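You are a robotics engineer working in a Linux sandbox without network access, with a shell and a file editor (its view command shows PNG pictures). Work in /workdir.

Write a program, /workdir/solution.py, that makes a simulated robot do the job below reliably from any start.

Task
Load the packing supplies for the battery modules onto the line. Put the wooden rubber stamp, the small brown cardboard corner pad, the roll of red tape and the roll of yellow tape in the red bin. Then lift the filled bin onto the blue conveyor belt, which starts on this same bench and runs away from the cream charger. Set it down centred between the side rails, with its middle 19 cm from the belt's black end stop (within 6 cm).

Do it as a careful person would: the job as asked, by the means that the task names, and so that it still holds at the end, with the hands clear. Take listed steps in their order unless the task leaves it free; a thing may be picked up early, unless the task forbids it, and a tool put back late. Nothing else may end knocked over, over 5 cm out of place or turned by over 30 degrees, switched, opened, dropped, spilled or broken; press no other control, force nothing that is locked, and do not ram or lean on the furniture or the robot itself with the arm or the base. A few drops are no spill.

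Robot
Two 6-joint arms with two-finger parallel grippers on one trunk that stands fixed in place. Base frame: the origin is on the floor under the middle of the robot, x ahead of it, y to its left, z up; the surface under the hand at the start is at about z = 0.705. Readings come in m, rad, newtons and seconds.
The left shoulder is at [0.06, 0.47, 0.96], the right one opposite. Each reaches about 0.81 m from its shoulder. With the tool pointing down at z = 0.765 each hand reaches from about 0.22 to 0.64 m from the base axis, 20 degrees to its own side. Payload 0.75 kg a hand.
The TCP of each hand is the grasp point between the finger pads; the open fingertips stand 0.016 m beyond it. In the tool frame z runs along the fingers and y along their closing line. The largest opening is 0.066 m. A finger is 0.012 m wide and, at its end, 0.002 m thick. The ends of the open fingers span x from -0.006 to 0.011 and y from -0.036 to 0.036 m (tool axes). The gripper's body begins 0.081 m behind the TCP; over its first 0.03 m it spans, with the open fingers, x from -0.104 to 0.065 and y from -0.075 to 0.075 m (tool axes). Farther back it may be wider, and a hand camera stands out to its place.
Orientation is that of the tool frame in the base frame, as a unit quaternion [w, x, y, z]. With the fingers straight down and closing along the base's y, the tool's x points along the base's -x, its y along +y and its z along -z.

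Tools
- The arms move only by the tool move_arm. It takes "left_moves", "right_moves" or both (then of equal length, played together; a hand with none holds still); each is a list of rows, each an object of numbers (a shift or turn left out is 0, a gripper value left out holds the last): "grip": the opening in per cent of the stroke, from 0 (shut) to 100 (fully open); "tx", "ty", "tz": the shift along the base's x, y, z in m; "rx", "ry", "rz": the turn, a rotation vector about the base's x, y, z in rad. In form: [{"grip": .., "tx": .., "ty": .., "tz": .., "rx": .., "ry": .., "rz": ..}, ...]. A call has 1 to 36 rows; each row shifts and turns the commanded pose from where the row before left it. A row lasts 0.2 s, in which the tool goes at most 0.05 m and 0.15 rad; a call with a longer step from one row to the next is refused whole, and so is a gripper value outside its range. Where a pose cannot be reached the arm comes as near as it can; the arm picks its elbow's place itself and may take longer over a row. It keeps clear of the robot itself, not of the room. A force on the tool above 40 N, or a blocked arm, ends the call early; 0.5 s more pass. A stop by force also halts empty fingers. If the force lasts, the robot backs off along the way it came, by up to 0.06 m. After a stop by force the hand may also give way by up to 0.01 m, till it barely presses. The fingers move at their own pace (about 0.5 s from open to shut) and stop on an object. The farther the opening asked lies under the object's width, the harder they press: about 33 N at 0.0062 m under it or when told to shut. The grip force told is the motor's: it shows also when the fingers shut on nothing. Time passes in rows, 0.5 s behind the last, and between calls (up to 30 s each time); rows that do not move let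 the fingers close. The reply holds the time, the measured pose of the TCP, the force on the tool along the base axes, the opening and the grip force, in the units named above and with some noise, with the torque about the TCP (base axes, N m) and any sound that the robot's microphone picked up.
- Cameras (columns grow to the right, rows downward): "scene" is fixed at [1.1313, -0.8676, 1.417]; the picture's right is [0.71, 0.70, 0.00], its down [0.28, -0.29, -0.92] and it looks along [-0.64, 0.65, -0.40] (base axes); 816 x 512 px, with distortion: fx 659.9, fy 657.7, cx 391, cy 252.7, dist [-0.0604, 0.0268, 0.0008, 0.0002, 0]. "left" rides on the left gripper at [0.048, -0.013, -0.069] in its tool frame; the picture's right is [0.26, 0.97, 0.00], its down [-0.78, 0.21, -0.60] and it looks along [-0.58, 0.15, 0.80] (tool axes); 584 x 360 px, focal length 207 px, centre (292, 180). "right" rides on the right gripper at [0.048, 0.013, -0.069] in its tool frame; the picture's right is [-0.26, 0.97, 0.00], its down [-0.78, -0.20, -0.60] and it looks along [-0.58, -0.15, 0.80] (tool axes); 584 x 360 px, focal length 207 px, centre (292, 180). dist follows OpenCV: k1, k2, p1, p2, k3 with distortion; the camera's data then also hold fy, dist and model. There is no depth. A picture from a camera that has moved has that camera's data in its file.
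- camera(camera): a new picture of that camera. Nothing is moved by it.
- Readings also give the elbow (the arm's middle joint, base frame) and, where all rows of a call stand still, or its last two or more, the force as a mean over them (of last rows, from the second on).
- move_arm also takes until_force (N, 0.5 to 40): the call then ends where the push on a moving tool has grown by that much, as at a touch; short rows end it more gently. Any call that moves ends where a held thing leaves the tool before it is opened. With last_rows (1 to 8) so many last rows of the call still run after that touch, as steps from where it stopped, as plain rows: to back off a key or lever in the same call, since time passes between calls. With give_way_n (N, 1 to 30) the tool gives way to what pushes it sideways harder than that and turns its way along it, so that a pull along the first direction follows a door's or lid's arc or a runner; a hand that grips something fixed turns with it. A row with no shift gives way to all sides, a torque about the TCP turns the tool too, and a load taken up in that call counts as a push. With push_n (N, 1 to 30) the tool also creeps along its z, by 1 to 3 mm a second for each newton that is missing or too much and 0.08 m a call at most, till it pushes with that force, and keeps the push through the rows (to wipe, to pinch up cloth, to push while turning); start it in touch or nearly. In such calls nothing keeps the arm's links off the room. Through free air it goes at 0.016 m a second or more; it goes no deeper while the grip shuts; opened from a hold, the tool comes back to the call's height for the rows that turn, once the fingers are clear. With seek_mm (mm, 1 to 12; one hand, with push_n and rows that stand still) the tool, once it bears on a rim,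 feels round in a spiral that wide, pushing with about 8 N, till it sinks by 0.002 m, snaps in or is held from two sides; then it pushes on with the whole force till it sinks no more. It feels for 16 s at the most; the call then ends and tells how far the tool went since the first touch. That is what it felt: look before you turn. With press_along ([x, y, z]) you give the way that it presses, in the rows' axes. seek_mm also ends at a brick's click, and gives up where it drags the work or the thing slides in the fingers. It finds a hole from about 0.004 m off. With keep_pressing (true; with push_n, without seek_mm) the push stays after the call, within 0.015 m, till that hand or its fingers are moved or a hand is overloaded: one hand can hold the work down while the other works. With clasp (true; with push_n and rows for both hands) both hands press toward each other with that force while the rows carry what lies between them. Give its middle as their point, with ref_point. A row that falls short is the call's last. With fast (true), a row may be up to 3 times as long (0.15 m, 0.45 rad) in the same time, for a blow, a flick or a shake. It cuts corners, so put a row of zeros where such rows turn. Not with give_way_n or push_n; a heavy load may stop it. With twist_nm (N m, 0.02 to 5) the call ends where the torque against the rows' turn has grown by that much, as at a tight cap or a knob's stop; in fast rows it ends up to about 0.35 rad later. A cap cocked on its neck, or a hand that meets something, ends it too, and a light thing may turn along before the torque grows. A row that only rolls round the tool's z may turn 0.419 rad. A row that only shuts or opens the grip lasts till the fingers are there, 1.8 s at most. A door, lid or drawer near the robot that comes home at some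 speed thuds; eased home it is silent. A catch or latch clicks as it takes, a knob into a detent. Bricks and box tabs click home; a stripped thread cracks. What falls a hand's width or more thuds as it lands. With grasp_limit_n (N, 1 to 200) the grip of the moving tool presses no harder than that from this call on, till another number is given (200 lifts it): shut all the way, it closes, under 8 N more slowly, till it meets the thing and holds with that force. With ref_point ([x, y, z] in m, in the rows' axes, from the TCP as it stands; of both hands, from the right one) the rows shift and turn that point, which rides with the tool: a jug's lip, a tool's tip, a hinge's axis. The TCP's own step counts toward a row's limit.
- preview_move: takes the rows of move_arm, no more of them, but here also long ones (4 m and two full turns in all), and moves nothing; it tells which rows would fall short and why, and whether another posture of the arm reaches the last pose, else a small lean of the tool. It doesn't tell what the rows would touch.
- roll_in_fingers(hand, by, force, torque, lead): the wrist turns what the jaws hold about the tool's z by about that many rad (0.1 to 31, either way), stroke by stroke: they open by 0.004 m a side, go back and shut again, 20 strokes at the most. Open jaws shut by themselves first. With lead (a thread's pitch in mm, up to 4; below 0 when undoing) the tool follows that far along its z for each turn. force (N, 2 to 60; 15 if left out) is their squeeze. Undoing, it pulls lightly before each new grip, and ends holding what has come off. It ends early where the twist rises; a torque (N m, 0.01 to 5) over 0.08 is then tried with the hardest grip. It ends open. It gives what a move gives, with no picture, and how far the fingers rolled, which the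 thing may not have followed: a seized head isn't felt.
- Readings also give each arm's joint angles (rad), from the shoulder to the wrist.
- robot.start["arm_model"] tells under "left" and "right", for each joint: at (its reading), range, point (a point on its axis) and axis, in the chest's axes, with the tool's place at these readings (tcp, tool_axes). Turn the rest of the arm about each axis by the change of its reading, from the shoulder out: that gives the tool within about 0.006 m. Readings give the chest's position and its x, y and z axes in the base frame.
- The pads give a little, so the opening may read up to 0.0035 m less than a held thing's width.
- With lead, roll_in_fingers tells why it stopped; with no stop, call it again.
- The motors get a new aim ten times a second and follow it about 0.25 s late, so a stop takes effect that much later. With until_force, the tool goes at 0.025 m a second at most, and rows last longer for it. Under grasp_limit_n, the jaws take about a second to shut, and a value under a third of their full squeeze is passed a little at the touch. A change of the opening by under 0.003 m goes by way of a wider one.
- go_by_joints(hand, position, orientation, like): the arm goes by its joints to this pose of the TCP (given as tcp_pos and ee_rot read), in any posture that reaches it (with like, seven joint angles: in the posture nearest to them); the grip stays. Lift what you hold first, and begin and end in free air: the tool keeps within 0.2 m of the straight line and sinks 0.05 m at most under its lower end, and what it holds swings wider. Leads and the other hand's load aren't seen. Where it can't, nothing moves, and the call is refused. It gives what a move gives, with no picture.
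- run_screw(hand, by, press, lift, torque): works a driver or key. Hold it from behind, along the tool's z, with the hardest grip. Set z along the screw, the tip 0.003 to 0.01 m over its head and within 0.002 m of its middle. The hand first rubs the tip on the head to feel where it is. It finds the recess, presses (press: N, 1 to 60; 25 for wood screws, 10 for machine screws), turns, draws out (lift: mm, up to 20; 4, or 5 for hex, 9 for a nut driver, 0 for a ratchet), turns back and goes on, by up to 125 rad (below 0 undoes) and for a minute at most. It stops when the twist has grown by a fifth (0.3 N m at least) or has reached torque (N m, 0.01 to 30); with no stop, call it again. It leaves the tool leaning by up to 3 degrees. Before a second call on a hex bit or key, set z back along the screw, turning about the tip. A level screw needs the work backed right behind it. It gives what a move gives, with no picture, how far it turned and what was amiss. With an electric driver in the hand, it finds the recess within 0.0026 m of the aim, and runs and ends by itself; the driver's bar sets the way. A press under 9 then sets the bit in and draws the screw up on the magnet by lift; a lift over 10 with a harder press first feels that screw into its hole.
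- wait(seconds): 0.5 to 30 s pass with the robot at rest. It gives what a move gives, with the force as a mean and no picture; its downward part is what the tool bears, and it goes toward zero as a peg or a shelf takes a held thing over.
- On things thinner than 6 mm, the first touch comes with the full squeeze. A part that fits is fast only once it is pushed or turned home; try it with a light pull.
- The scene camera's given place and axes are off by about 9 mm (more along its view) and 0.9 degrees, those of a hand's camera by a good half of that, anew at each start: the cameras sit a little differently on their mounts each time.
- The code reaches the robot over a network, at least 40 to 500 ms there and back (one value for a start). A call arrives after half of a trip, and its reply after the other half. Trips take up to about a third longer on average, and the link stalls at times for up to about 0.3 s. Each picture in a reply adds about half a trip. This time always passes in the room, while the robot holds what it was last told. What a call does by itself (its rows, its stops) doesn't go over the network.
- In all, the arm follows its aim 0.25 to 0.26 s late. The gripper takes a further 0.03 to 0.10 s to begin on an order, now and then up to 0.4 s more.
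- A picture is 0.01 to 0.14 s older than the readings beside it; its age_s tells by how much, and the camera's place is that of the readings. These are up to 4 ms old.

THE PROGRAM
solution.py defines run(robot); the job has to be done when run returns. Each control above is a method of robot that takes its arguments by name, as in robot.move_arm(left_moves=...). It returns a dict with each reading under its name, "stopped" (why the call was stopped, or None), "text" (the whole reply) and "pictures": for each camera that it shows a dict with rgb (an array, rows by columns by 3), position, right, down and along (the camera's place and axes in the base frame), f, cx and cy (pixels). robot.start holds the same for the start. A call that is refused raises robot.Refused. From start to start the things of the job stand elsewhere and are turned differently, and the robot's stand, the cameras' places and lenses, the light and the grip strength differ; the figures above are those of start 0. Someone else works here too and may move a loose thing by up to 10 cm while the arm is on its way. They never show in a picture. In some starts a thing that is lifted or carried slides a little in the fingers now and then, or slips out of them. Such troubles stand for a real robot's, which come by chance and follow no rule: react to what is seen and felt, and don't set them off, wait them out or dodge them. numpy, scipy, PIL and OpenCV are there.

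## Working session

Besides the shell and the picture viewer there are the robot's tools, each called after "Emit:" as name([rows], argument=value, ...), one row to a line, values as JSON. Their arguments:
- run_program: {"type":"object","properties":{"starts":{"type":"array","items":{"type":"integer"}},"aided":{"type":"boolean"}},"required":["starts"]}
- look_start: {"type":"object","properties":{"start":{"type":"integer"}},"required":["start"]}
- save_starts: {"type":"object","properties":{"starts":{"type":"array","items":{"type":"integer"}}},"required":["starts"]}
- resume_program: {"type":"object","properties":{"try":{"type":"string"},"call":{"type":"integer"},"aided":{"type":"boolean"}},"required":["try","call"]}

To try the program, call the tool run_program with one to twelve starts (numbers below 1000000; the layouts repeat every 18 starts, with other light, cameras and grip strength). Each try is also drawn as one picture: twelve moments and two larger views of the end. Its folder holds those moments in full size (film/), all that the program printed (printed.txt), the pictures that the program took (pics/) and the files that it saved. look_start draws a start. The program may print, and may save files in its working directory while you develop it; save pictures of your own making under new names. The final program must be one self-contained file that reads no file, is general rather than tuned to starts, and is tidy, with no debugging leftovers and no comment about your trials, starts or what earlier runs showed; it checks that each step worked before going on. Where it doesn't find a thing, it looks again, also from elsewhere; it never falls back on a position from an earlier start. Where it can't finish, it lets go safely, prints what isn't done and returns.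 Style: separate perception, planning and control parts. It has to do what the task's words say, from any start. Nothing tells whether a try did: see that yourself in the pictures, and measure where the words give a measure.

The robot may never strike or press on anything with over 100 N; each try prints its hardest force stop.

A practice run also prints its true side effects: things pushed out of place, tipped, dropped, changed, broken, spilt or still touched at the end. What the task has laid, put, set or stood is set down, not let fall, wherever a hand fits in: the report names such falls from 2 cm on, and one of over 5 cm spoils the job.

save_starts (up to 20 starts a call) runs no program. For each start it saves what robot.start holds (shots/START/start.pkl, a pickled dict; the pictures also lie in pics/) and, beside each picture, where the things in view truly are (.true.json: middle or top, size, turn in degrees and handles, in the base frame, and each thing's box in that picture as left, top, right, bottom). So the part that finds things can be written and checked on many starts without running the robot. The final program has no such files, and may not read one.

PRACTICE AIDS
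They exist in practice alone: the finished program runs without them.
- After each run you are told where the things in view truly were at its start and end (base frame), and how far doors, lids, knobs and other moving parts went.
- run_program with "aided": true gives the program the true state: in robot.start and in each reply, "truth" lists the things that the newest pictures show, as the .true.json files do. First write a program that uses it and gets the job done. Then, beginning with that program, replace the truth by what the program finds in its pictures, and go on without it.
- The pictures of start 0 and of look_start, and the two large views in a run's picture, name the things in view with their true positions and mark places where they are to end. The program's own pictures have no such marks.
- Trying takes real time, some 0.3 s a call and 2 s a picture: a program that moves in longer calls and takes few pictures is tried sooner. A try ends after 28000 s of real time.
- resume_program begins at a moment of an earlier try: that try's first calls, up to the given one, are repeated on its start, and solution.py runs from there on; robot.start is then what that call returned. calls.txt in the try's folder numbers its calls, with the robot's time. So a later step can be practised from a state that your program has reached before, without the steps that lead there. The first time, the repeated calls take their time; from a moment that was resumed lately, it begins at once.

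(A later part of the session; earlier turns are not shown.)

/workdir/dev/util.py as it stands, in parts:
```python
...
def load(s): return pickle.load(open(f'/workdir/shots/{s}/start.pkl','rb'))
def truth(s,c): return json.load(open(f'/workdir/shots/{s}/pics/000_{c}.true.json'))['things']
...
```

View /workdir/dev/z.png

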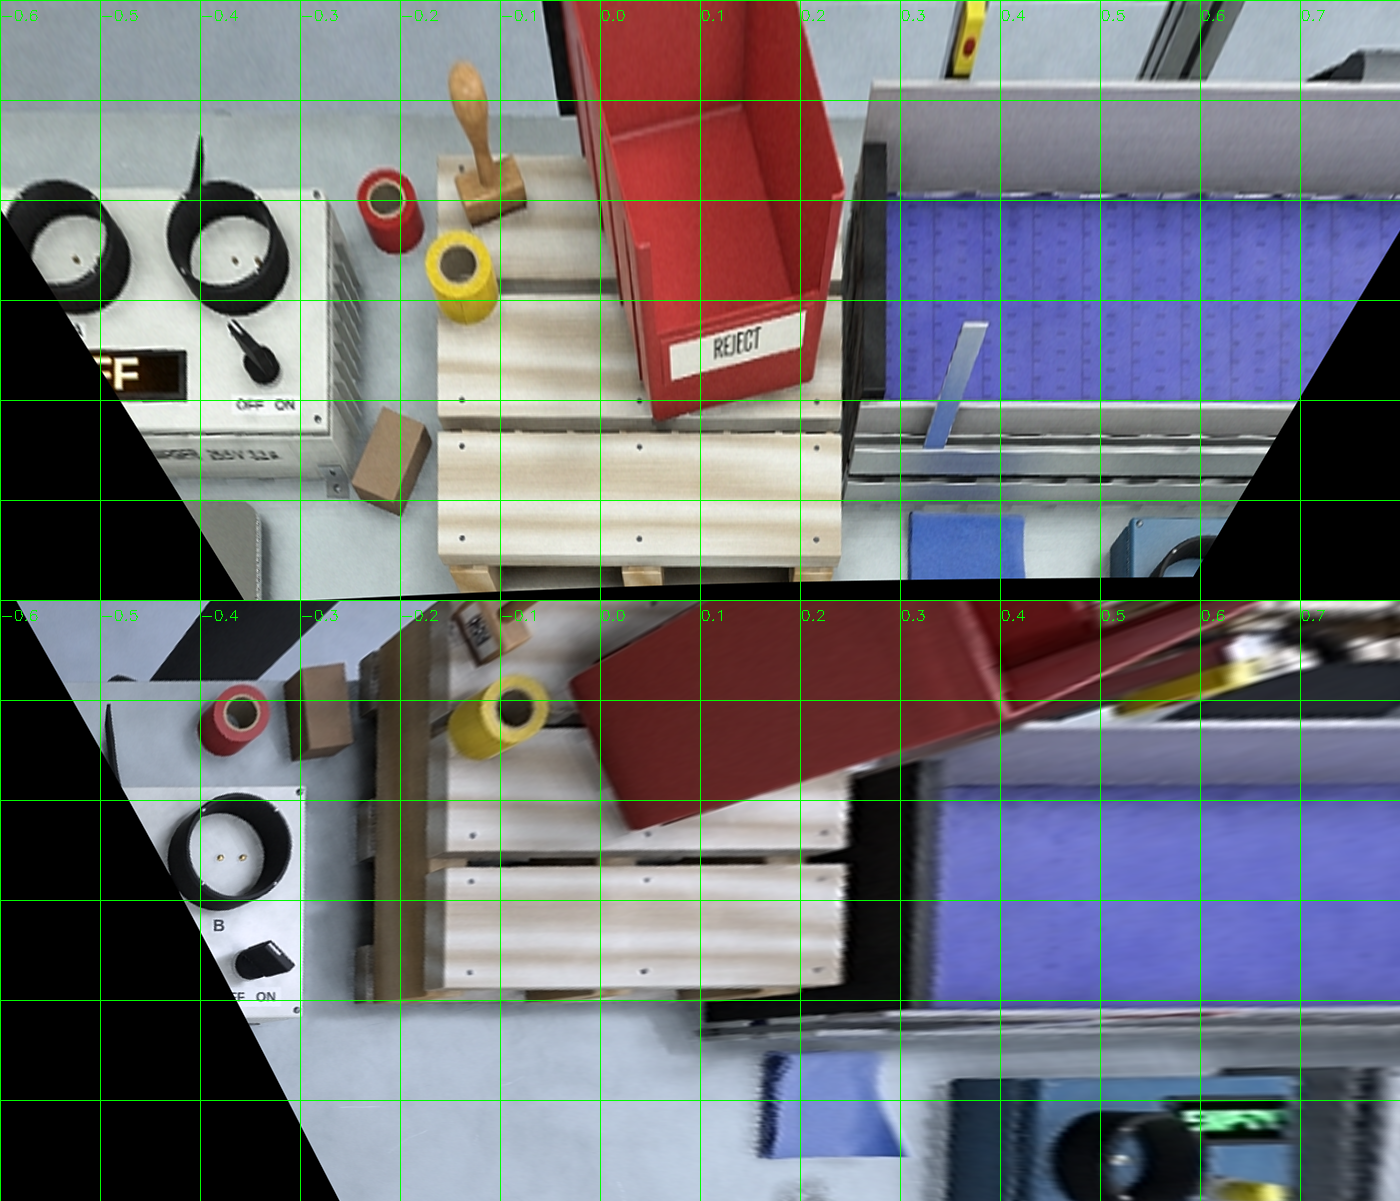

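```bash
cd /workdir/dev; cat > vis.py <<'E'
import numpy as np, cv2
from scipy.spatial import ConvexHull
from scipy.spatial.transform import Rotation
from scipy.ndimage import map_coordinates
UP=np.array([0,0,1.])
def rotvec(w): return Rotation.from_rotvec(w).as_matrix()
def rot_z(a): return rotvec([0,0,a])
def unit(v): return v/np.maximum(np.linalg.norm(v,axis=-1,keepdims=True),1e-12)
def box(xs,ys,zs): return np.array([[x,y,z] for x in xs for y in ys for z in zs],float)
def lathe(profile,n=32):
    a=np.arange(n)*2*np.pi/n
    return np.vstack([np.c_[r*np.cos(a),r*np.sin(a),np.full(n,z)] for r,z in profile])
def along(a,b,step):
    n=max(1,int(round(np.linalg.norm(b-a)/step)))
    return a+np.outer((np.arange(n)+0.5)/n,b-a)
class Shape:
    """Convex pieces; rows of `rims` are point, tangent and the normals of the two faces that meet there."""
    def __init__(self,pieces,step,outline=True,marks=()):
        self.pieces=pieces; self.planes=[]; rims=[]
        for pts in pieces:
            h=ConvexHull(pts); self.planes.append(np.unique(h.equations.round(7),axis=0))
            if not outline: continue
            for i,(tri,nbs) in enumerate(zip(h.simplices,h.neighbors)):
                for k,j in enumerate(nbs):
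                    n0,n1=h.equations[i,:3],h.equations[j,:3]
                    if j>i and n0@n1<0.9999:
                        a,b=pts[np.delete(tri,k)]
                        rims+=[np.r_[p,unit(b-a),n0,n1] for p in along(a,b,step)]
        self.rims=np.array(rims).reshape(-1,4,3)
        m=[]
        for loop,sign in marks:
            for a,b in zip(loop,np.roll(loop,-1,0)):
                t=unit(b-a); m+=[np.r_[p,t,UP,sign*np.cross(t,UP)] for p in along(a,b,step)]
        self.marks=np.array(m).reshape(-1,4,3)
def rect(x0,x1,y0,y1,z): return np.array([[x0,y0,z],[x1,y0,z],[x1,y1,z],[x0,y1,z]],float)
BOARDS=[(-0.2,-0.0767),(-0.0617,0.0617),(0.0767,0.2)]
def bin_shape(W=0.083,L=0.138,H=0.12,F=0.062,t=0.003):
    return Shape([box((-W,-W+t),(-L,L),(0,H)),box((W-t,W),(-L,L),(0,H)),box((-W,W),(L-t,L),(0,H)),box((-W,W),(-L,-L+t),(0,F)),box((-W,W),(-L,L),(0,0.004))],0.008)
SH={'pallet':Shape([box((-.2,.2),(-.2,.2),(0,.066))],0.012,False,[(rect(a,b,-.2,.2,.066),1) for a,b in BOARDS]),
 'bin':bin_shape(),
 'tape':Shape([lathe([(0.031,0),(0.031,0.019)])],0.006),
 'pad':Shape([box((-.045,.045),(-.025,.025),(0,.018))],0.005),
 'stamp':Shape([box((-.031,.031),(-.016,.016),(0.002,.022)),lathe([(0.008,0.022),(0.008,0.04)],12),lathe([(0.008,0.04),(0.0145,0.053),(0.0165,0.063),(0.0145,0.072),(0.008,0.077)],16)],0.005)}
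class Thing:
    def __init__(s,name,shape,cue,p,R): s.name,s.shape,s.cue,s.p,s.R=name,shape,cue,np.array(p,float),R
    def depth(s,o,d):
        o=(o-s.p)@s.R; d=d@s.R; best=np.full(len(d),np.inf)
        for pl in s.shape.planes:
            den=d@pl[:,:3].T; t=-(pl[:,:3]@o+pl[:,3])/np.where(abs(den)<1e-9,1e-9,den)
            near=np.where(den<0,t,0).max(1); far=np.where(den>=0,t,np.inf).min(1)
            best=np.where(near<far,np.minimum(best,near),best)
        return best
class View:
    def __init__(s,pic):
        s.rgb=pic['rgb']; s.h,s.w=s.rgb.shape[:2]
        s.K=np.array([[pic['f'],0,pic['cx']],[0,pic.get('fy',pic['f']),pic['cy']],[0,0,1]],float)
        s.dist=np.array(pic.get('dist',np.zeros(5)),float)
        s.R=Rotation.from_matrix(np.array([pic['right'],pic['down'],pic['along']]).T).as_matrix(); s.p=np.array(pic['position'],float)
        s.R0,s.p0=s.R.copy(),s.p.copy()
        l=np.log(cv2.GaussianBlur(s.rgb.astype(np.float32),(0,0),0.8)+10)
        a,b=l[...,0]-l[...,1],l[...,1]-l[...,2]
        grey=(abs(a)<0.15)&(abs(b)<0.15)&(l[...,1]>np.log(100))
        if grey.sum()>500: a=a-np.median(a[grey]); b=b-np.median(b[grey])
        s.a,s.b,s.l=a,b,l
        lin=np.exp(l)
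        s.cues={'red':np.clip(a-0.5*np.maximum(b,0),0,0.9),'yellow':np.clip(b-a,0,1),'wood':np.maximum(l[...,0],4.3)*1.2,'brown':np.clip(a+b,0,0.6)*1.5,'orange':np.clip(a+b,0,1.0)}
        s.free=np.ones((s.h,s.w),bool)
    def project(s,X):
        c=(X-s.p)@s.R; z=np.maximum(c[...,2],1e-3); x,y=c[...,0]/z,c[...,1]/z
        if s.dist.any():
            k1,k2,p1,p2,k3=s.dist; r=np.minimum(x*x+y*y,2); d=1+r*(k1+r*(k2+r*k3))
            x,y=x*d+2*p1*x*y+p2*(r+2*x*x),y*d+p1*(r+2*y*y)+2*p2*x*y
        return np.stack([s.K[0,0]*x+s.K[0,2],s.K[1,1]*y+s.K[1,2]],-1)-0.5
    def rays(s,uv):
        xy=cv2.undistortPoints((np.asarray(uv,float)+0.5).reshape(-1,1,2),s.K,s.dist).reshape(-1,2)
        return unit(np.c_[xy,np.ones(len(xy))])@s.R.T
    def sees(s,uv,m=3):
        u,v=uv[...,0],uv[...,1]; ok=(u>m)&(v>m)&(u<s.w-1-m)&(v<s.h-1-m)
        return ok&s.free[np.where(ok,v+.5,0).astype(int),np.where(ok,u+.5,0).astype(int)]
def look_up(img,uv): return map_coordinates(img,[uv[...,1],uv[...,0]],order=1,mode='nearest')
def outline(view,thing,things):
    """world points on the visible outline, pixel, pixel normal, and d(pixel along normal)/d(point)"""
    eye=(view.p-thing.p)@thing.R; r,m=thing.shape.rims,thing.shape.marks
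    f=np.einsum('nk,njk->nj',eye-r[:,0],r[:,2:]); r=r[f[:,0]*f[:,1]<0]
    m=m[np.einsum('nk,nk->n',eye-m[:,0],m[:,2])>0]
    e=np.vstack([r,m]); mark=np.arange(len(e))>=len(r)
    n=unit(np.cross(e[:,0]-eye,e[:,1])); out=np.where(mark[:,None],e[:,3],e[:,2]+e[:,3])
    n*=np.sign(np.einsum('nk,nk->n',n,out))[:,None]
    P,T,n=e[:,0]@thing.R.T+thing.p,e[:,1]@thing.R.T,n@thing.R.T
    uv=view.project(P); ok=view.sees(uv)&((P-view.p)@view.R[:,2]>0.02)
    P,T,n,uv,mark=P[ok],T[ok],n[ok],uv[ok],mark[ok]
    if not len(P): return P,uv,uv,P
    t=unit(view.project(P+1e-4*T)-uv); nn=np.c_[t[:,1],-t[:,0]]
    g=np.einsum('nk,nk->n',view.project(P+1e-4*n)-uv,nn)/1e-4
    nn*=np.sign(g)[:,None]; G=n*abs(g)[:,None]
    dist=np.linalg.norm(P-view.p,axis=1); din,dout=view.rays(uv-2*nn),view.rays(uv+2.5*nn); d0=unit(P-view.p)
    ok=mark|np.isinf(thing.depth(view.p,dout))
    ok&=thing.depth(view.p,d0)>dist-0.004
    for o in things:
        if o is thing: continue
        a,b=o.depth(view.p,din),o.depth(view.p,dout)
        ok&=(np.minimum(a,b)>dist-0.002) if o.name!='pallet' else o.depth(view.p,d0)>dist-0.003
        if o.cue==thing.cue: ok&=np.isinf(b)
    return P[ok],uv[ok],nn[ok],G[ok]
def match(view,cue,uv,nn,reach):
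    s=np.arange(-reach-2,reach+2.01,0.5); line=uv[:,None]+s[None,:,None]*nn[:,None]
    f=look_up(view.cues[cue],line); step=(f[:,:-6]-f[:,6:])*view.sees(line,1)[:,:-6]*view.sees(line,1)[:,6:]; s=s[3:-3]
    k=np.argmax(np.minimum(step,0.5)*np.exp(-0.5*(s/reach)**2)+0.2*step,1); i=np.arange(len(k))
    good=(step[i,k]>0.1)&(k>0)&(k<len(s)-1)
    lum=np.stack([look_up(view.lin[...,c],line) for c in range(3)],-1)
    gr=np.linalg.norm(lum[:,2:-4]-lum[:,4:-2],axis=-1)**2*(abs(s[None]-s[k][:,None])<=1.5)
    off=(gr*s).sum(1)/np.maximum(gr.sum(1),1e-9)
    return off,good
def coarse(view,things,span=8,step=1.0):
    parts=[(t.cue,*outline(view,t,things)[:3]) for t in things]
    g=np.radians(np.arange(-span,span+.01,step)); W=np.stack(np.meshgrid(g,g,g[::2],indexing='ij'),-1).reshape(-1,3)
    H=view.K@rotvec(W).transpose(0,2,1)@np.linalg.inv(view.K); score=np.zeros(len(W))
    for cue,P,uv,nn in parts:
        if not len(uv): continue
        k=max(1,len(uv)//80); uv,nn=uv[::k],nn[::k]
        img=cv2.GaussianBlur(view.cues[cue],(0,0),1.2); v=[]; ok=True
        for q in (uv-3*nn,uv+3*nn):
            h=np.c_[q,np.ones(len(q))]@H.transpose(0,2,1); q=h[...,:2]/h[...,2:]; o=view.sees(q,1); ok=ok&o
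            q=np.where(o[...,None],q+.5,0).astype(int); v.append(img[q[...,1],q[...,0]])
        score+=(np.clip(v[0]-v[1],-.2,.4)*ok).sum(1)
    view.R=view.R@rotvec(W[np.argmax(score)])
def fit_camera(view,things,reaches=(10,8,6,4,3,3,2,2),sp=0.02,sr=0.1):
    for reach in reaches:
        J,r=[],[]
        for t in things:
            P,uv,nn,G=outline(view,t,things)
            if not len(P): continue
            off,good=match(view,t.cue,uv,nn,reach)
            J.append(np.c_[-np.cross(P-view.p,G),-G][good]); r.append(off[good])
        J,r=np.vstack(J),np.concatenate(r); x=np.zeros(6)
        x0=np.r_[Rotation.from_matrix(view.R@view.R0.T).as_rotvec(),view.p-view.p0]; L=np.diag([sr**-2]*3+[sp**-2]*3)
        for _ in range(5):
            w=1/(1+((r-J@x)/(0.3*reach))**2)**2*0.5
            A=J.T@(J*w[:,None])+L; x=np.linalg.solve(A,J.T@(w*r)-L@x0)
        view.R=rotvec(x[:3])@view.R; view.p=view.p+x[3:]
    e=r-J@x
    return np.mean(abs(e)<1),len(e),np.linalg.inv(A)
def draw(view,things,scale=2):
    im=cv2.resize(view.rgb,None,fx=scale,fy=scale,interpolation=cv2.INTER_CUBIC)
    im[cv2.resize(view.free.astype(np.uint8),None,fx=scale,fy=scale)==0]+=np.array([0,20,40],np.uint8)
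    for t in things:
        for q in outline(view,t,things)[1]: cv2.circle(im,tuple(np.round(((q+.5)*scale-.5)*8).astype(int)),8,(0,255,0),-1,shift=3)
    return im
def from_truth(T):
    out=[]
    for t in T:
        if 'centre' not in t or 'size' not in t: continue
        n=t['name']; p=np.r_[t['centre'][:2],t['foot_top_z'][0]]; R=rot_z(np.radians(t['yaw']))
        if 'pallet' in n: out.append(Thing('pallet',SH['pallet'],'wood',p,rot_z(np.radians(t['yaw']-90))))
        elif 'bin' in n: out.append(Thing('bin',SH['bin'],'red',p,R))
        elif 'stamp' in n: out.append(Thing('stamp',SH['stamp'],'orange',p,R))
        elif 'pad' in n: out.append(Thing('pad',SH['pad'],'brown',p,R))
        elif 'tape' in n: out.append(Thing('yellow',SH['tape'],'yellow',p,R) if p[2]>0.75 else Thing('red',SH['tape'],'red',p,R))
    return out
E
sed -i 's/lin=np.exp(l)/s.lin=np.exp(l)/' vis.py
cat > b.py <<'E'
from vis import *
import pickle,sys,time
from PIL import Image
np.set_printoptions(suppress=True,precision=1,linewidth=170)
OUT={}
for run in (3,9,14,20):
    st,L=pickle.load(open(f'../runs/003_start{run}/log.pkl','rb'))
    T={}
    for x in [st]+[l[3] for l in L]:
        for t in from_truth(x['truth']): T[t.name]=t
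    things=list(T.values()); ims=[]; OUT[run]=[]
    dark={h:np.max([l[3]['pictures'][h]['rgb'].max(2) for l in L if l[0]==h and l[2][h+'_width']>0.06],0) for h in('left','right')}
    for i,(h,cmd,r,c,s) in enumerate(L):
        if r[h+'_width']<0.06: continue
        v=View(c['pictures'][h]); d=(v.rgb.max(2)<75)&(dark[h]<110)
        d=cv2.morphologyEx(d.astype(np.uint8),cv2.MORPH_OPEN,np.ones((5,5)))
        v.free=cv2.dilate(d,np.ones((7,7)))==0
        try:
            coarse(v,things); q,n,C=fit_camera(v,things)
        except ValueError: continue
        w=Rotation.from_matrix(v.R@v.R0.T).as_rotvec(); sd=np.sqrt(np.diag(C))
        if run in(3,9): print(run,i,h[0],np.degrees(w),(v.p-v.p0)*1000,'inl %.2f n %d'%(q,n),np.degrees(sd[:3]).max().round(2),(sd[3:]*1000).max().round(1))
        OUT[run].append(dict(i=i,h=h,r=r,R=v.R,p=v.p,R0=v.R0,p0=v.p0,C=C,q=q,n=n,cmd=cmd,model=st['arm_model']))
        if i in (1,2,4,10,15,16): ims.append(draw(v,things,1.5))
    if run==3: Image.fromarray(np.vstack([np.hstack(ims[k:k+2]) for k in(0,2,4)])).save('z.png')
pickle.dump(OUT,open('poses.pkl','wb'))
E
time python3 b.py
```

```text
3 0 l [ 2.2  1.7 -0.9] [ 8.  -7.7 -2. ] inl 0.93 n 86 1.03 7.0
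3 1 r [-1.  -2.7  5.5] [-6.6 -2.5 -4.5] inl 0.86 n 300 0.29 2.2
3 2 r [-1.5 -2.7  5.6] [-6.7 -2.2 -2.3] inl 0.83 n 241 0.17 1.0
3 3 r [-1.6 -1.7  4.9] [-1.5  2.   3.6] inl 0.91 n 256 0.2 1.2
3 4 r [ 0.1 -2.1  5.3] [ 0.1 -5.5 -4.8] inl 0.73 n 368 0.24 1.3
3 5 r [-1.7 -3.2  5.3] [-2.3 -3.9  3.2] inl 0.91 n 269 0.25 1.5
3 6 r [-2.2 -3.8  5.1] [-0.3 -1.5  2.2] inl 0.85 n 151 0.27 1.6
3 7 r [-1.  -1.   5.2] [4.3 2.3 3.8] inl 0.70 n 345 0.19 1.1
3 8 r [-1.5 -1.7  5. ] [-1.1  8.5  6.6] inl 0.58 n 336 0.13 0.8
3 9 r [-0.4 -1.8  5.9] [-7.4 -6.8  2.1] inl 0.98 n 135 0.51 2.8
3 10 r [-0.8 -1.4  5.9] [-0.7 -4.7  1.3] inl 0.84 n 137 0.33 1.4
3 11 r [-1.1 -1.2  5.9] [4.6 0.4 2.4] inl 0.87 n 291 0.13 0.7
3 12 r [-1.2 -2.1  5.5] [-0.2 -3.  -0.3] inl 0.83 n 167 0.17 0.7
3 13 r [-1.  -2.7  5.5] [-6.8 -2.9 -4.4] inl 0.86 n 300 0.29 2.1
3 14 r [-1.3 -2.2  5. ] [-7.  -2.9 -2.3] inl 0.81 n 217 0.33 2.4
3 15 l [ 1.5 -1.3 -0.2] [-7.9  2.  -2.9] inl 0.87 n 254 0.33 1.8
3 16 l [ 1.2 -1.5 -0.9] [-7.8  3.6 -2.7] inl 0.85 n 193 0.36 1.7
3 17 l [ 1.6 -1.1 -0.2] [-6.1 -1.8 -1.5] inl 0.83 n 134 0.17 0.9
3 18 l [ 1.8 -1.2 -0.3] [-3.5  3.7  0.8] inl 0.86 n 232 0.22 1.2
3 19 l [ 2.1 -2.3 -0.1] [-6.   6.7  2.1] inl 0.68 n 224 0.21 0.9
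3 20 l [ 1.4 -0.4 -0.6] [-1.4 -4.2 -0.9] inl 0.76 n 163 0.52 3.2
3 21 l [ 2.2  0.9 -0.2] [  5.2 -14.5   7.1] inl 0.98 n 45 0.77 4.1
3 22 l [ 2.9 -0.6 -0.4] [  3.  -14.2   5.5] inl 0.92 n 60 2.09 11.5
3 23 l [ 2.6  0.6 -0.6] [  1.6 -18.2 -11.9] inl 1.00 n 47 2.23 14.6
3 24 l [ 2.9 -0.9 -0.3] [-10.6   0.    3.9] inl 0.95 n 106 0.57 3.2
3 25 l [ 1.5  1.9 -0.9] [ 8.4 -3.4 -3.2] inl 0.91 n 86 1.54 9.4
3 32 r [-1.6 -2.4  4.7] [-6.  -0.9  0.1] inl 0.84 n 152 0.36 1.8
3 33 r [-1.7 -2.2  4.5] [-2.5  2.4  2. ] inl 0.90 n 281 0.18 1.0
3 34 r [-0.9 -0.9  5.3] [4.9 2.  3.5] inl 0.67 n 350 0.23 1.3
9 0 l [ 2.5 -0.1  0.4] [ -5.   -2.2 -25.8] inl 0.95 n 93 1.89 12.1
9 1 r [-0.7 -2.2  2.3] [ -8.5  -1.8 -10.7] inl 0.84 n 273 0.36 2.2
9 2 r [-1.4  0.3  2.5] [ 3.3  1.4 -5.6] inl 0.85 n 198 0.42 1.9
9 3 r [-0.7 -0.1  2.5] [ 0.8  0.6 -1.9] inl 0.83 n 254 0.2 1.0
9 4 r [-0.6 -0.4  1.9] [ 1.5  0.6 -5.1] inl 0.85 n 361 0.24 1.2
9 5 r [-1.  -1.1  2.3] [ 2.9  0.1 -2.6] inl 0.83 n 154 0.24 1.0
9 6 r [-1.1 -1.7  2.1] [ 0.8 -1.2 -1.8] inl 0.86 n 90 0.29 2.0
9 7 r [-1.3  0.   2.2] [-0.3  4.   0.3] inl 0.68 n 410 0.21 1.2
9 8 r [-1.2 -1.4  2.1] [-7.5  3.5  0.7] inl 0.67 n 424 0.16 0.9
9 9 r [-0.3  0.1  2.5] [ 1.  -5.1 -1.1] inl 0.95 n 118 0.79 4.1
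9 10 r [-0.7  0.1  2.7] [ 0.4 -1.7 -1. ] inl 0.90 n 93 0.43 2.0
9 11 r [-1.7 -0.1  1.6] [-2.2  6.3 -0.5] inl 0.76 n 265 0.24 1.1
9 12 r [-1.5 -1.4  1.8] [-3.9  3.2 -3.5] inl 0.88 n 139 0.29 1.1
9 13 r [-0.7 -2.1  2.3] [ -8.5  -1.7 -10.4] inl 0.84 n 275 0.36 2.3
9 14 r [-2.6  0.2  2.3] [2.  9.7 0.1] inl 0.77 n 200 0.57 4.2
9 15 l [ 2.4 -5.1  1.8] [-14.8  -6.4   3.2] inl 0.73 n 270 0.3 1.7
9 16 l [ 1.7 -4.1  0.8] [-2.6 -4.6 -6.4] inl 0.82 n 131 0.28 1.3
9 17 l [ 0.  -5.7 -0.6] [ -4.7   3.6 -13.5] inl 0.93 n 70 0.41 2.5
9 18 l [ 2.  -5.2  1.5] [-5.4 -7.8 -4.1] inl 0.92 n 136 0.35 2.5
9 19 l [ 2.2 -5.2  0.6] [-2.4 -3.2 -0.6] inl 0.75 n 221 0.21 0.9
9 20 l [ 3.6 -1.3  1.4] [  8.  -11.   -7.6] inl 0.95 n 65 1.97 11.1
9 21 l [ 1.5 -5.2 -0.1] [-16.7  -8.9   1.4] inl 0.86 n 71 0.54 2.2
9 22 l [ 4.4 -3.1  0.8] [  2.4 -19.2  -0.6] inl 0.86 n 71 0.67 3.3
9 23 l [ 5.8 -4.3  0.9] [-19.3   1.1   9.3] inl 0.89 n 53 2.0 14.0
9 24 l [ 4.1 -3.5 -0.5] [-3.2  4.  -0.6] inl 0.95 n 136 0.26 2.0
9 25 l [ 2.1 -0.1  0.3] [ -6.2   0.7 -25.5] inl 0.90 n 88 2.43 13.8
9 32 r [-2.3 -1.7  1.7] [-3.8  6.6 -7.5] inl 0.86 n 139 0.49 2.6
9 33 r [-1.4 -1.7  1.7] [-6.7  3.8 -3.7] inl 0.92 n 189 0.25 1.5
9 34 r [-1.3  0.1  2.2] [0.3 3.7 0. ] inl 0.69 n 411 0.19 1.1
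real	0m14.222s
user	0m14.129s
sys	0m0.252s
```

View /workdir/dev/z.png

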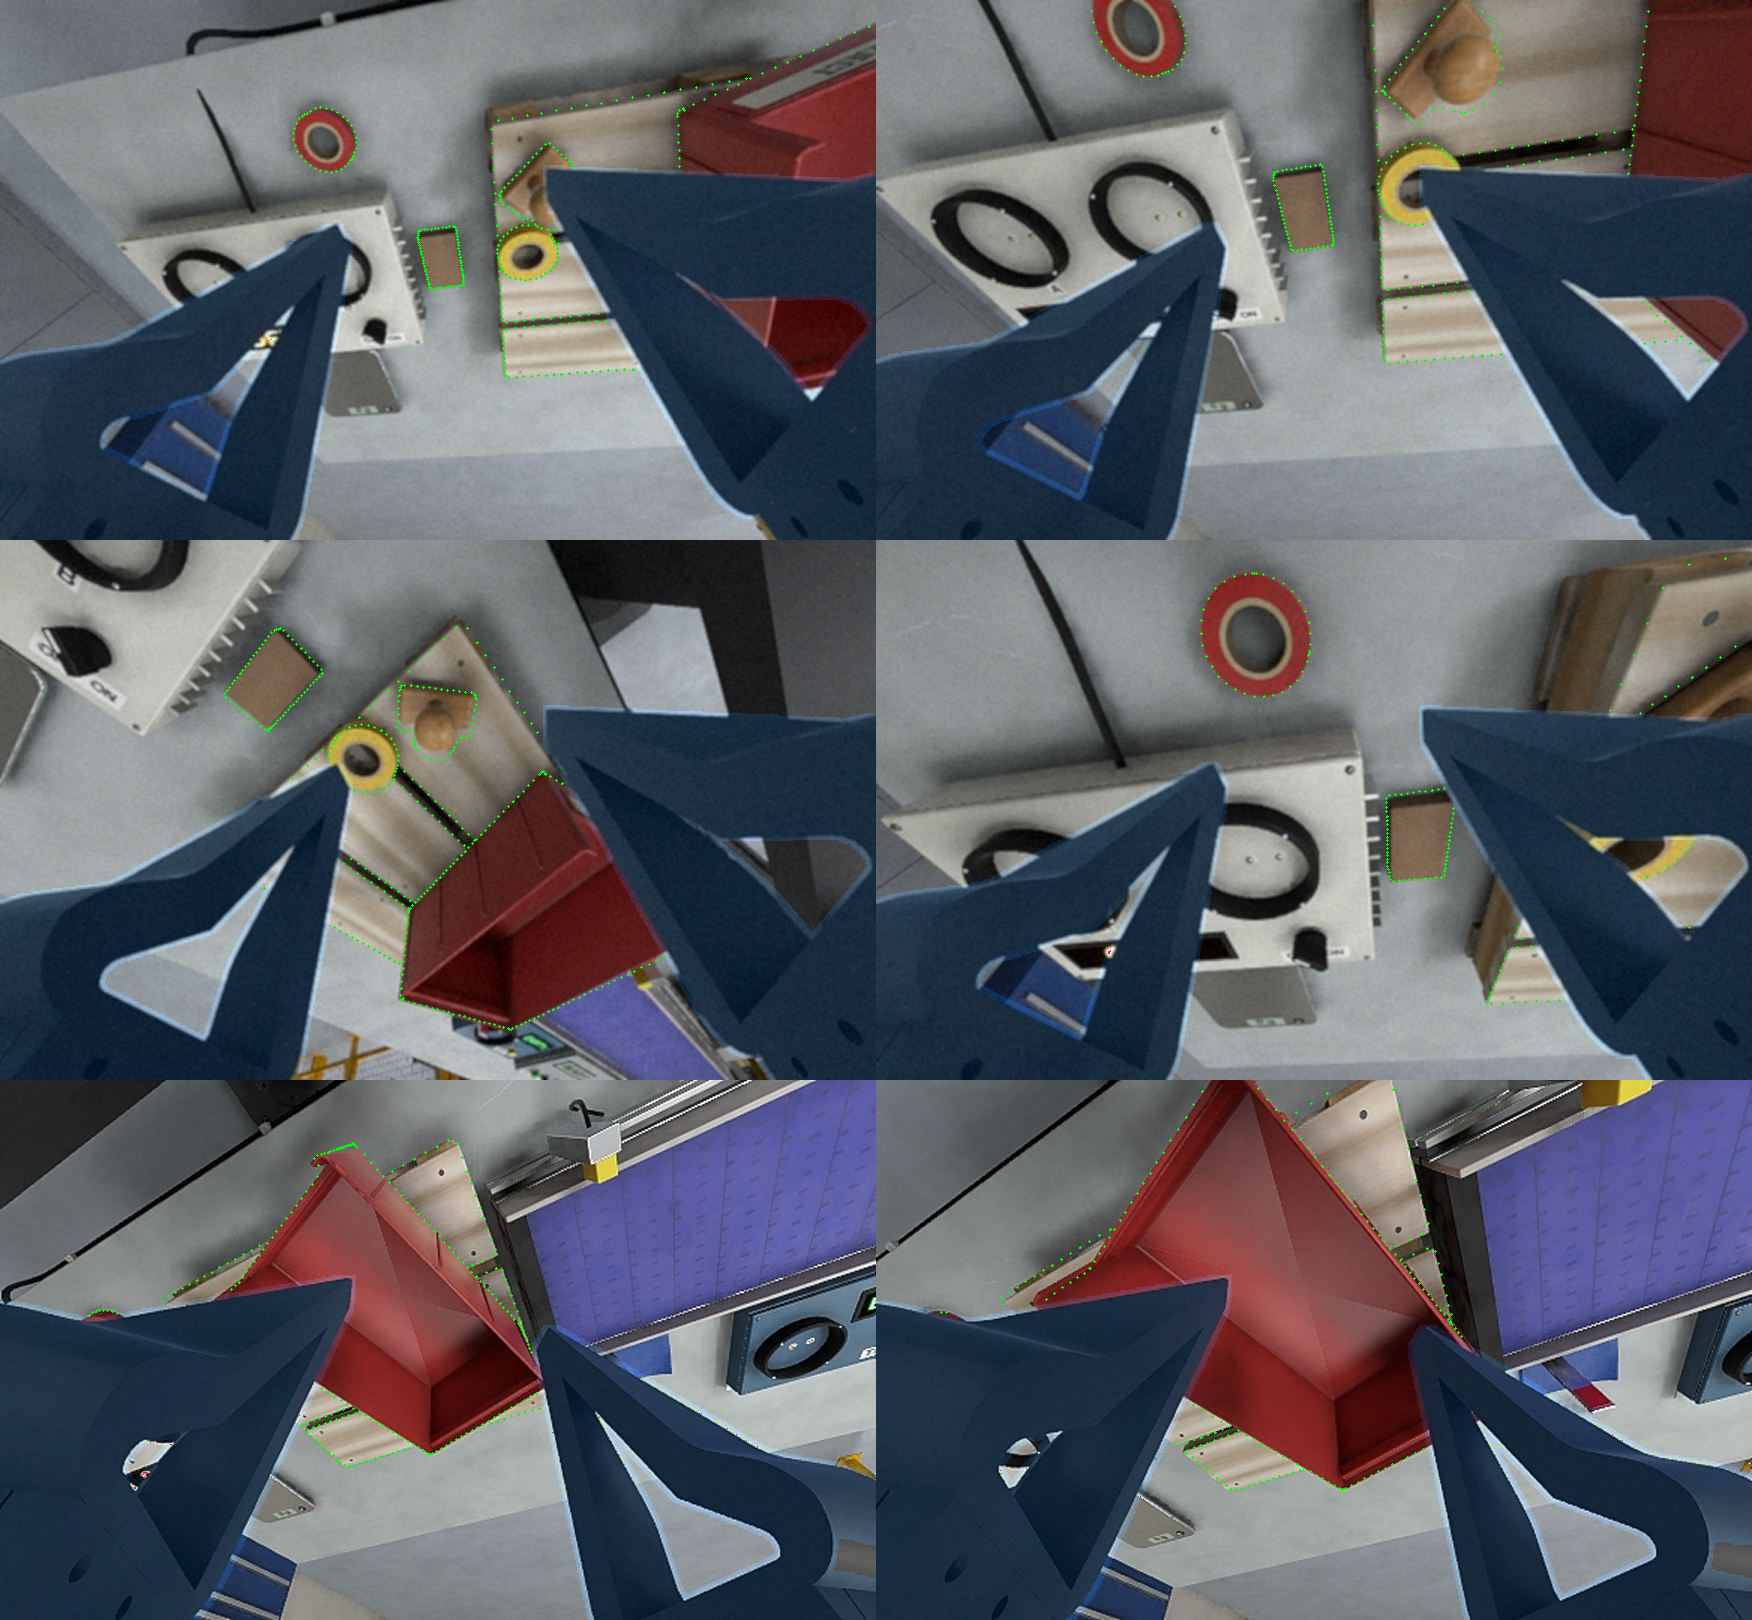

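```bash
cd /workdir/dev; python3 - <<'E'
s=open('vis.py').read()
s=s.replace("""        m=[]
        for loop,sign in marks:
            for a,b in zip(loop,np.roll(loop,-1,0)):
                t=unit(b-a); m+=[np.r_[p,t,UP,sign*np.cross(t,UP)] for p in along(a,b,step)]
""","""        m=[]
        for a,b,face,out in marks:
            a,b=np.array(a,float),np.array(b,float); m+=[np.r_[p,unit(b-a),face,out] for p in along(a,b,step)]
""")
s=s.replace("BOARDS=","""def loop(pts,sign=1): return [(a,b,UP,sign*np.cross(unit(b-a),UP)) for a,b in zip(pts,np.roll(pts,-1,0))]
def belt_shape(W=0.11,N=0.055,F=0.02,S=0.02,E=-0.19):
    X,Y=np.eye(3)[:2]; y1=0.5
    return Shape([box((-W-.005,-W),(E-.02,y1),(-.055,N)),box((W,W+.005),(E-.02,y1),(-.055,F)),box((-W,W),(E-.02,E),(-.055,S))],0.012,False,
      [((-W,E+.03,0),(-W,y1,0),X,-X),((-W,E+.03,N),(-W,y1,N),-X,-X),((W,E+.03,0),(W,y1,0),-X,X),((W,E+.03,F),(W,y1,F),X,X),((-W+.02,E,0),(W-.02,E,0),Y,-Y),((-W+.02,E,S),(W-.02,E,S),-Y,-Y)])
BOARDS=""")
s=s.replace("[(rect(a,b,-.2,.2,.066),1) for a,b in BOARDS]),","[m for a,b in BOARDS for m in loop(rect(a,b,-.2,.2,.066))]),'belt':belt_shape(),")
s=s.replace("'orange':","'blue':np.clip(-b,0,0.6)*1.5,'orange':")
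s=s.replace("        if 'centre' not in t or","        if 'loading' in t['name']: out.append(Thing('belt',SH['belt'],'blue',t['top'],np.eye(3)))\n        if 'centre' not in t or")
s=s.replace("if o.name!='pallet' else","if o.name not in('pallet','belt') else")
open('vis.py','w').write(s)
E
cat > c.py <<'E'
from vis import *
import pickle,sys,time,json,collections
from PIL import Image
import util
np.set_printoptions(suppress=True,precision=1,linewidth=170)
views=[]
P_=pickle.load(open('poses.pkl','rb'))
for run in (3,9,14,20):
    st,L=pickle.load(open(f'../runs/003_start{run}/log.pkl','rb'))
    T={}
    for x in [st]+[l[3] for l in L]:
        for t in from_truth(x['truth']): T[t.name]=t
    things=list(T.values())
    dark={h:np.max([l[3]['pictures'][h]['rgb'].max(2) for l in L if l[0]==h and l[2][h+'_width']>0.06],0) for h in('left','right')}
    for o in P_[run]:
        h=o['h']; v=View(L[o['i']][3]['pictures'][h]); d=(v.rgb.max(2)<75)&(dark[h]<110)
        v.free=cv2.dilate(cv2.morphologyEx(d.astype(np.uint8),cv2.MORPH_OPEN,np.ones((5,5))),np.ones((7,7)))==0
        v.R,v.p=o['R'],o['p']; v.cues={k:c.astype(np.float16) for k,c in v.cues.items()}; del v.a,v.b,v.l
        views.append((v,things,o))
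for s in range(18):
    v=View(util.load(s)['pictures']['scene']); things=from_truth(util.truth(s,'scene')); coarse(v,things,2,0.25); views.append((v,things,None))
    v.cues={k:c.astype(np.float16) for k,c in v.cues.items()}; del v.a,v.b,v.l
G_=collections.defaultdict(list)
for v,things,o in views:
    keep=v.cues; v.cues={k:c.astype(np.float32) for k,c in keep.items()}
    use=things if len(sys.argv)>1 else [t for t in things if t.name!='belt']
    q,n,C=fit_camera(v,use,(6,4,3,2,2))
    if o: o.update(R=v.R,p=v.p,C=C,q=q,n=n)
    if np.sqrt(np.diag(C))[:3].max()<np.radians(.45):
      for t in things:
        P,uv,nn,G=outline(v,t,things)
        if not len(P): continue
        off,good=match(v,t.cue,uv,nn,10 if t.name=='belt' and len(sys.argv)<2 else 4)
        Pl=(P-t.p)@t.R; Gl=G@t.R; allr=np.vstack([t.shape.rims,t.shape.marks])
        for p,g,of,ok in zip(Pl,Gl,off,good):
            if not ok: continue
            tt=allr[np.argmin(np.linalg.norm(allr[:,0]-p,axis=1)),1]; ax=np.argmax(abs(tt))
            if t.name in('red','yellow') or (t.name=='stamp' and p[2]>0.0225):
                rr=np.hypot(*p[:2]); key=(t.name,'r',round(rr*1000/2)*2,round(p[2]*1000/4)*4); g=[g[:2]@p[:2]/rr,g[2]]
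            else:
                s=np.array([np.sign(p[0]) if t.name!='belt' else 1,np.sign(p[1]) if t.name not in('bin','belt') else 1,1]); p=p*s; g=g*s
                key=(t.name,'xyz'[ax],*np.round(np.delete(p,ax)*1000).astype(int)); g=np.delete(g,ax)
            G_[key].append([*g,of])
    v.cues=keep
for k in sorted(G_):
    A=np.array(G_[k])
    if len(A)<60: continue
    J=A[:,:2]/1000; x=np.zeros(2)
    for _ in range(20):
        w=1/(1+(A[:,2]-J@x)**2); x=np.linalg.solve(J.T@(J*w[:,None])+np.eye(2)*.5,J.T@(w*A[:,2]))
    print(*k,len(A),x,'res %.2f'%np.median(abs(A[:,2]-J@x)))
pickle.dump(P_,open('poses.pkl','wb'))
E
time python3 c.py
```

```text
belt x -190 0 68 [ 1.  -1.1] res 0.32
belt x -190 20 348 [-0.7  5.3] res 0.45
belt y -110 0 946 [-1.5 -3.2] res 0.76
belt y -110 55 293 [-2. -0.] res 1.30
belt y 110 0 1033 [5.7 1.7] res 1.34
belt y 110 20 632 [ 9.5 -0.7] res 0.54
bin x -138 0 463 [0.  0.8] res 0.37
bin x -138 62 547 [0.5 1.7] res 0.61
bin x -138 120 64 [-0.1 -0.8] res 0.98
bin x 138 0 787 [-0.3  0.4] res 0.35
bin x 138 120 720 [ 0.2 -0.1] res 0.26
bin y 80 120 266 [-1.3 -2.6] res 1.21
bin y 83 0 3525 [-0.2  0.4] res 0.48
bin y 83 120 1964 [ 0.2 -0.3] res 0.29
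bin z 80 -138 298 [-5.  -0.5] res 0.76
bin z 83 -138 919 [-0.6  0.4] res 0.74
bin z 83 138 1470 [ 0.  -0.6] res 0.45
pad x 25 0 771 [-0.6  0.6] res 0.46
pad x 25 18 1338 [-0.3 -0.7] res 0.40
pad y 45 0 510 [-0.7  0.5] res 0.46
pad y 45 18 651 [-0.  -0.8] res 0.33
pad z 45 25 402 [-0.4 -0.8] res 0.56
pallet x 200 66 2196 [ 0.1 -0.3] res 0.28
pallet y 62 66 1529 [-0.3 -0.5] res 0.40
pallet y 77 66 1586 [ 0.1 -0.6] res 0.33
pallet y 200 66 1631 [-1.   0.2] res 0.68
red r 30 0 579 [-0.6 -0.2] res 0.22
red r 30 20 843 [-0.1  0.1] res 0.22
stamp r 8 76 98 [-2.  -1.7] res 0.47
stamp r 14 52 73 [0.1 0.7] res 0.30
stamp r 14 72 150 [-1.9 -0.7] res 0.74
stamp r 16 60 66 [-0.3  0.1] res 0.29
stamp r 16 64 147 [-0.6 -1. ] res 0.45
stamp x 16 2 430 [-1.8 -0.7] res 0.55
stamp x 16 22 240 [-1.1 -6.4] res 0.52
stamp y 31 2 238 [-0.4  0.7] res 0.47
stamp y 31 22 209 [-1. -6.] res 0.52
stamp z 31 16 287 [-1.1 -1.8] res 0.55
yellow r 30 0 849 [-0.5 -0.6] res 0.31
yellow r 30 20 975 [-0.1 -0.2] res 0.33
yellow r 32 4 78 [-0.4  0. ] res 0.46
yellow r 32 8 78 [-0.1  0. ] res 0.45
yellow r 32 16 77 [0.1 0. ] res 0.35
real	0m11.782s
user	0m11.013s
sys	0m0.911s
```

```bash
cd /workdir/dev; python3 - <<'E'
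s=open('vis.py').read()
a=s.index('def belt_shape'); b=s.index('BOARDS=')
s=s[:a]+'''def belt_shape(W=0.115,N=0.06,F=0.02,S=0.025,E=-0.19):
    X,Y=np.eye(3)[:2]; y1=0.5
    return Shape([box((-W-.005,-W),(E-.02,y1),(-.055,N)),box((W+.003,W+.008),(E-.02,y1),(-.055,F)),box((-W,W),(E-.02,E),(-.055,S))],0.012,False,
      [((-.11,E+.03,0),(-.11,y1,0),X,-X),((-W,E+.03,N),(-W,y1,N),-X,-X),((.11,E+.03,0),(.11,y1,0),-X,X),((W+.003,E+.03,F),(W+.003,y1,F),X,X),((-W+.02,E,0),(W-.02,E,0),Y,-Y),((-W+.02,E,S),(W-.02,E,S),-Y,-Y)])
'''+s[b:]
s=s.replace("box((-.031,.031),(-.016,.016),(0.002,.022)),lathe([(0.008,0.022),(0.008,0.04)],12),lathe([(0.008,0.04),(0.0145,0.053),(0.0165,0.063),(0.0145,0.072),(0.008,0.077)],16)","box((-.030,.030),(-.0145,.0145),(0.001,.017)),lathe([(0.007,0.0226),(0.007,0.04)],12),lathe([(0.008,0.04),(0.0145,0.053),(0.0158,0.062),(0.013,0.071),(0.006,0.076)],16)")
s=s.replace("F=0.062,t=0.003","F=0.063,t=0.004")
open('vis.py','w').write(s)
E
python3 c.py 1 | egrep 'belt|stamp'
cat > d.py <<'E'
from vis import *
import pickle
from scipy.optimize import least_squares
np.set_printoptions(suppress=True,precision=1,linewidth=170)
P_=pickle.load(open('poses.pkl','rb'))
IDX=[0,1,3,4,5,6]
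def chain(m,q):
    R=np.eye(3); t=np.zeros(3); ax=[]; pt=[]
    for i in IDX:
        a=unit(np.array(m['axis'][i])); p=np.array(m['point'][i])+[0,0,0.96]
        ax.append(R@a); pt.append(R@p+t)
        Q=rotvec(a*(q[i]-m['at'][i])); t=t+R@(p-Q@p); R=R@Q
    return np.array(ax),np.array(pt),R@(np.array(m['tcp'])+[0,0,.96])+t,R
def quat(q): return Rotation.from_quat([q[1],q[2],q[3],q[0]]).as_matrix()
for run,O in P_.items():
  for h in('right','left'):
    A=[];y=[];W=[];oo=[o for o in O if o['h']==h]
    for o in oo:
        q=o['r'][h+'_joint angles']; ax,pt,tcp,_=chain(o['model'][h],q); Rt=quat(o['r'][h+'_ee_rot'])
        J=np.vstack([ax.T,np.cross(ax,o['p0']-pt).T])
        M=np.zeros((6,6)); M[:3,:3]=Rt; M[3:,3:]=Rt
        A.append(np.hstack([J,M])); y.append(np.r_[Rotation.from_matrix(o['R']@o['R0'].T).as_rotvec(),o['p']-o['p0']])
        W.append(np.linalg.inv(o['C']+np.diag([np.radians(.2)**2]*3+[1e-6]*3)))
    sd=np.r_[np.radians([1,1,1,3,3,3]),np.radians([.5]*3),[.004]*3]
    H=np.diag(sd**-2)+sum(a.T@w@a for a,w in zip(A,W)); x=np.linalg.solve(H,sum(a.T@w@b for a,w,b in zip(A,W,y)))
    E=np.array([b-a@x for a,b in zip(A,y)]); good=np.array([np.sqrt(np.diag(o['C']))[:3].max()<np.radians(.4) for o in oo])
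    print(run,h,'joints',np.degrees(x[:6]),'mount',np.degrees(x[6:9]),x[9:]*1000,'rms',np.degrees(E[good,:3].std(0)).round(2),E[good,3:].std(0)*1000,good.sum())
    if run==3 and h=='right':
        for o,e in zip(oo,E): print('    ',o['i'],np.degrees(e[:3]),e[3:]*1000,o['r'][h+'_ft_force'])
E
python3 d.py
```

```text
belt x -190 0 118 [-1.5 -2.1] res 0.93
belt x -190 25 457 [-0.7 -0.1] res 0.43
belt y -115 60 550 [ 0.3 -1.6] res 0.24
belt y -110 0 963 [-1.1 -0.7] res 0.22
belt y 110 0 1263 [ 2.7 -2.1] res 0.39
belt y 118 20 619 [-0.  0.] res 0.10
stamp r 6 76 86 [-0.9 -0.2] res 0.44
stamp r 12 72 213 [-0.4 -0. ] res 0.50
stamp r 14 52 93 [-0.   0.7] res 0.23
stamp r 14 56 71 [-0.  0.] res 0.31
stamp r 14 68 79 [0.1 0. ] res 0.28
stamp r 16 60 128 [-0.3 -0.8] res 0.43
stamp r 16 64 125 [ 0.2 -0.5] res 0.33
stamp x 14 1 162 [-0.9 -0.2] res 0.35
stamp x 14 17 121 [-0.  -1.8] res 0.31
stamp x 15 1 285 [-0.7  0. ] res 0.41
stamp x 15 17 258 [ 0. -2.] res 0.36
stamp y 30 1 244 [0.2 1.2] res 0.39
stamp y 30 17 253 [ 0.3 -2.1] res 0.35
stamp z 30 14 66 [-0.1 -0.4] res 0.42
stamp z 30 15 207 [-0.1 -0.5] res 0.44
3 right joints [ 1.1 -0.5 -0.1 -2.2  0.  -3.7] mount [-0.1 -0.2 -0.1] [-0.1 -1.1  1.6] rms [0.3 0.4 0.4] [2.  2.  2.2] 16
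     1 [-0.  -0.5  0.2] [-2.9  1.2 -4.2] [12.3, 14.2, 3.2]
     2 [-0.2 -0.8  0.1] [-3.3  0.8 -2.8] [-14.0, -10.2, -1.0]
     3 [-0.5 -0.1 -1. ] [-2.4  3.6  2.1] [6.5, 4.9, -1.8]
     4 [0.1 0.6 0.1] [1.8 1.  0.6] [-8.7, -9.4, -7.1]
     5 [-0.7  0.2  0.4] [-0.8 -1.2  3.1] [-12.8, -16.9, -4.8]
     6 [-0.6 -0.   0.4] [ 1.2 -1.8  0.3] [-7.2, -8.9, 0.9]
     7 [0.3 0.4 0.1] [ 2.1 -0.7  0.1] [-21.7, -13.5, -6.5]
     8 [-0.2 -0.5  0.4] [-2.3  1.   1.2] [-24.7, -18.6, -7.5]
     9 [ 1.  -0.   0.2] [-0.7 -5.8  1.8] [13.1, 9.2, 0.1]
     10 [ 0.2  0.1 -0.4] [ 1.4 -0.9  1.3] [11.7, 9.2, -2.8]
     11 [-0.3  0.1 -0.5] [0.7 2.2 1.6] [-2.7, -1.7, -5.5]
     12 [-0.  -0.4 -0.5] [ 0.9 -0.9 -1.4] [-15.4, -10.3, 0.9]
     13 [ 0.  -0.5  0.2] [-3.4  0.7 -4.3] [7.3, 5.9, -3.9]
     14 [-0.2  0.1 -0. ] [-0.7  6.7  2.7] [12.4, 5.8, 3.4]
     32 [-0.2 -0.6 -0.4] [-2.   0.3 -1. ] [-20.9, -13.8, -6.2]
     33 [-0.1 -0.5 -0.5] [-2.1  0.9 -0.6] [-22.2, -13.0, -5.4]
     34 [0.3 0.5 0.1] [ 2.3 -0.8 -0. ] [-9.6, -6.5, -0.4]
3 left joints [ 0.1  0.8 -1.  -1.3  0.8  0. ] mount [-0.5  0.3  0.1] [ 4.8 -6.6 -1.7] rms [0.8 0.6 0.2] [3.2 4.4 2. ] 7
9 right joints [ 0.7  0.1 -0.3 -1.3  0.7 -1.5] mount [-0.4 -0.1 -0. ] [-2.1 -1.3  3.8] rms [0.3 0.8 0.4] [4.2 1.7 2.5] 13
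9 left joints [ 2.  -1.3 -1.2 -3.8  0.3  2.9] mount [-0.4  0.5 -0.1] [ 5.2  1.4 20. ] rms [1.5 0.7 0.9] [5.6 6.5 6.1] 9
14 right joints [ 0.8 -0.2 -0.2 -2.   0.1 -2.6] mount [ 0.3  0.2 -0.1] [1.6 2.1 5. ] rms [0.5 0.7 0.7] [4.5 2.6 2.2] 12
14 left joints [-1.6 -1.7  1.3  3.9 -1.1  0.8] mount [0.  0.8 0. ] [-6.9 -2.3 12.3] rms [1.  0.5 0.6] [3.8 5.3 4.6] 7
20 right joints [ 2.5  0.4 -0.1 -5.9  0.6 -0.7] mount [-0.4  0.3 -0. ] [-6.8  1.6  5.5] rms [0.3 0.3 0.4] [1.9 1.8 2.5] 15
20 left joints [-2.2  0.3 -1.1  3.8  2.2 -0.6] mount [-0.9 -0.4  0. ] [-3.2 -0.6  3.9] rms [0.6 0.5 0.4] [3.4 2.7 3.1] 8
```

```bash
cd /workdir/dev; cat > e.py <<'E'
from vis import *
import pickle
from PIL import Image
P_=pickle.load(open('poses.pkl','rb'))
def quat(q): return Rotation.from_quat([q[1],q[2],q[3],q[0]]).as_matrix()
def parts(w):
    out=[box((-.015,.028),(-.075,.075),(-.106,-.081)),box((-.025,.025),(-.025,.025),(-.2,-.106)),
      np.array([[x,y,z] for y in(-.023,.023) for x,z in((-.058,-.113),(-.096,-.097),(-.106,-.120),(-.068,-.138))]),
      box((.044,.065),(.003,.023),(-.091,-.066))]
    for s in(-1,1):
        out.append(np.vstack([box((-.004,.008),(s*w/2,s*(w/2+.002)),(.016,)),box((-.026,.034),(s*(w/2+.003),s*(w/2+.026)),(-.055,-.063))]))
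    return out
ims=[]
for run,i in ((9,32),(9,33),(9,34),(3,32),(3,33),(3,34)):
    st,L=pickle.load(open(f'../runs/003_start{run}/log.pkl','rb'))
    things=from_truth(st['truth']); v=View(st['pictures']['scene']); coarse(v,things,2,.25); fit_camera(v,things)
    o=[o for o in P_[run] if o['i']==i][0]; E=o['R']@o['R0'].T
    R=E@quat(o['r']['right_ee_rot']); p=o['p']+E@(np.array(o['r']['right_tcp_pos'])-o['p0'])
    rgb=L[i][4]['pictures']['scene']['rgb']; c=v.project(p-0.09*R[:,2]); S=3
    M=np.array([[S,0,290-S*c[0]],[0,S,290-S*c[1]]]); im=cv2.warpAffine((255*(rgb/255.)**.6).astype(np.uint8),M,(580,580),flags=cv2.INTER_CUBIC)
    for P in parts(0.066):
        u=(v.project(P@R.T+p)-c)*S+290; cv2.polylines(im,[cv2.convexHull(u.astype(np.int32))],True,(0,255,0),1)
    ims.append(im)
Image.fromarray(np.vstack([np.hstack(ims[:3]),np.hstack(ims[3:])])).save('z.png')
E
python3 e.py
```

```text
(no output)
```

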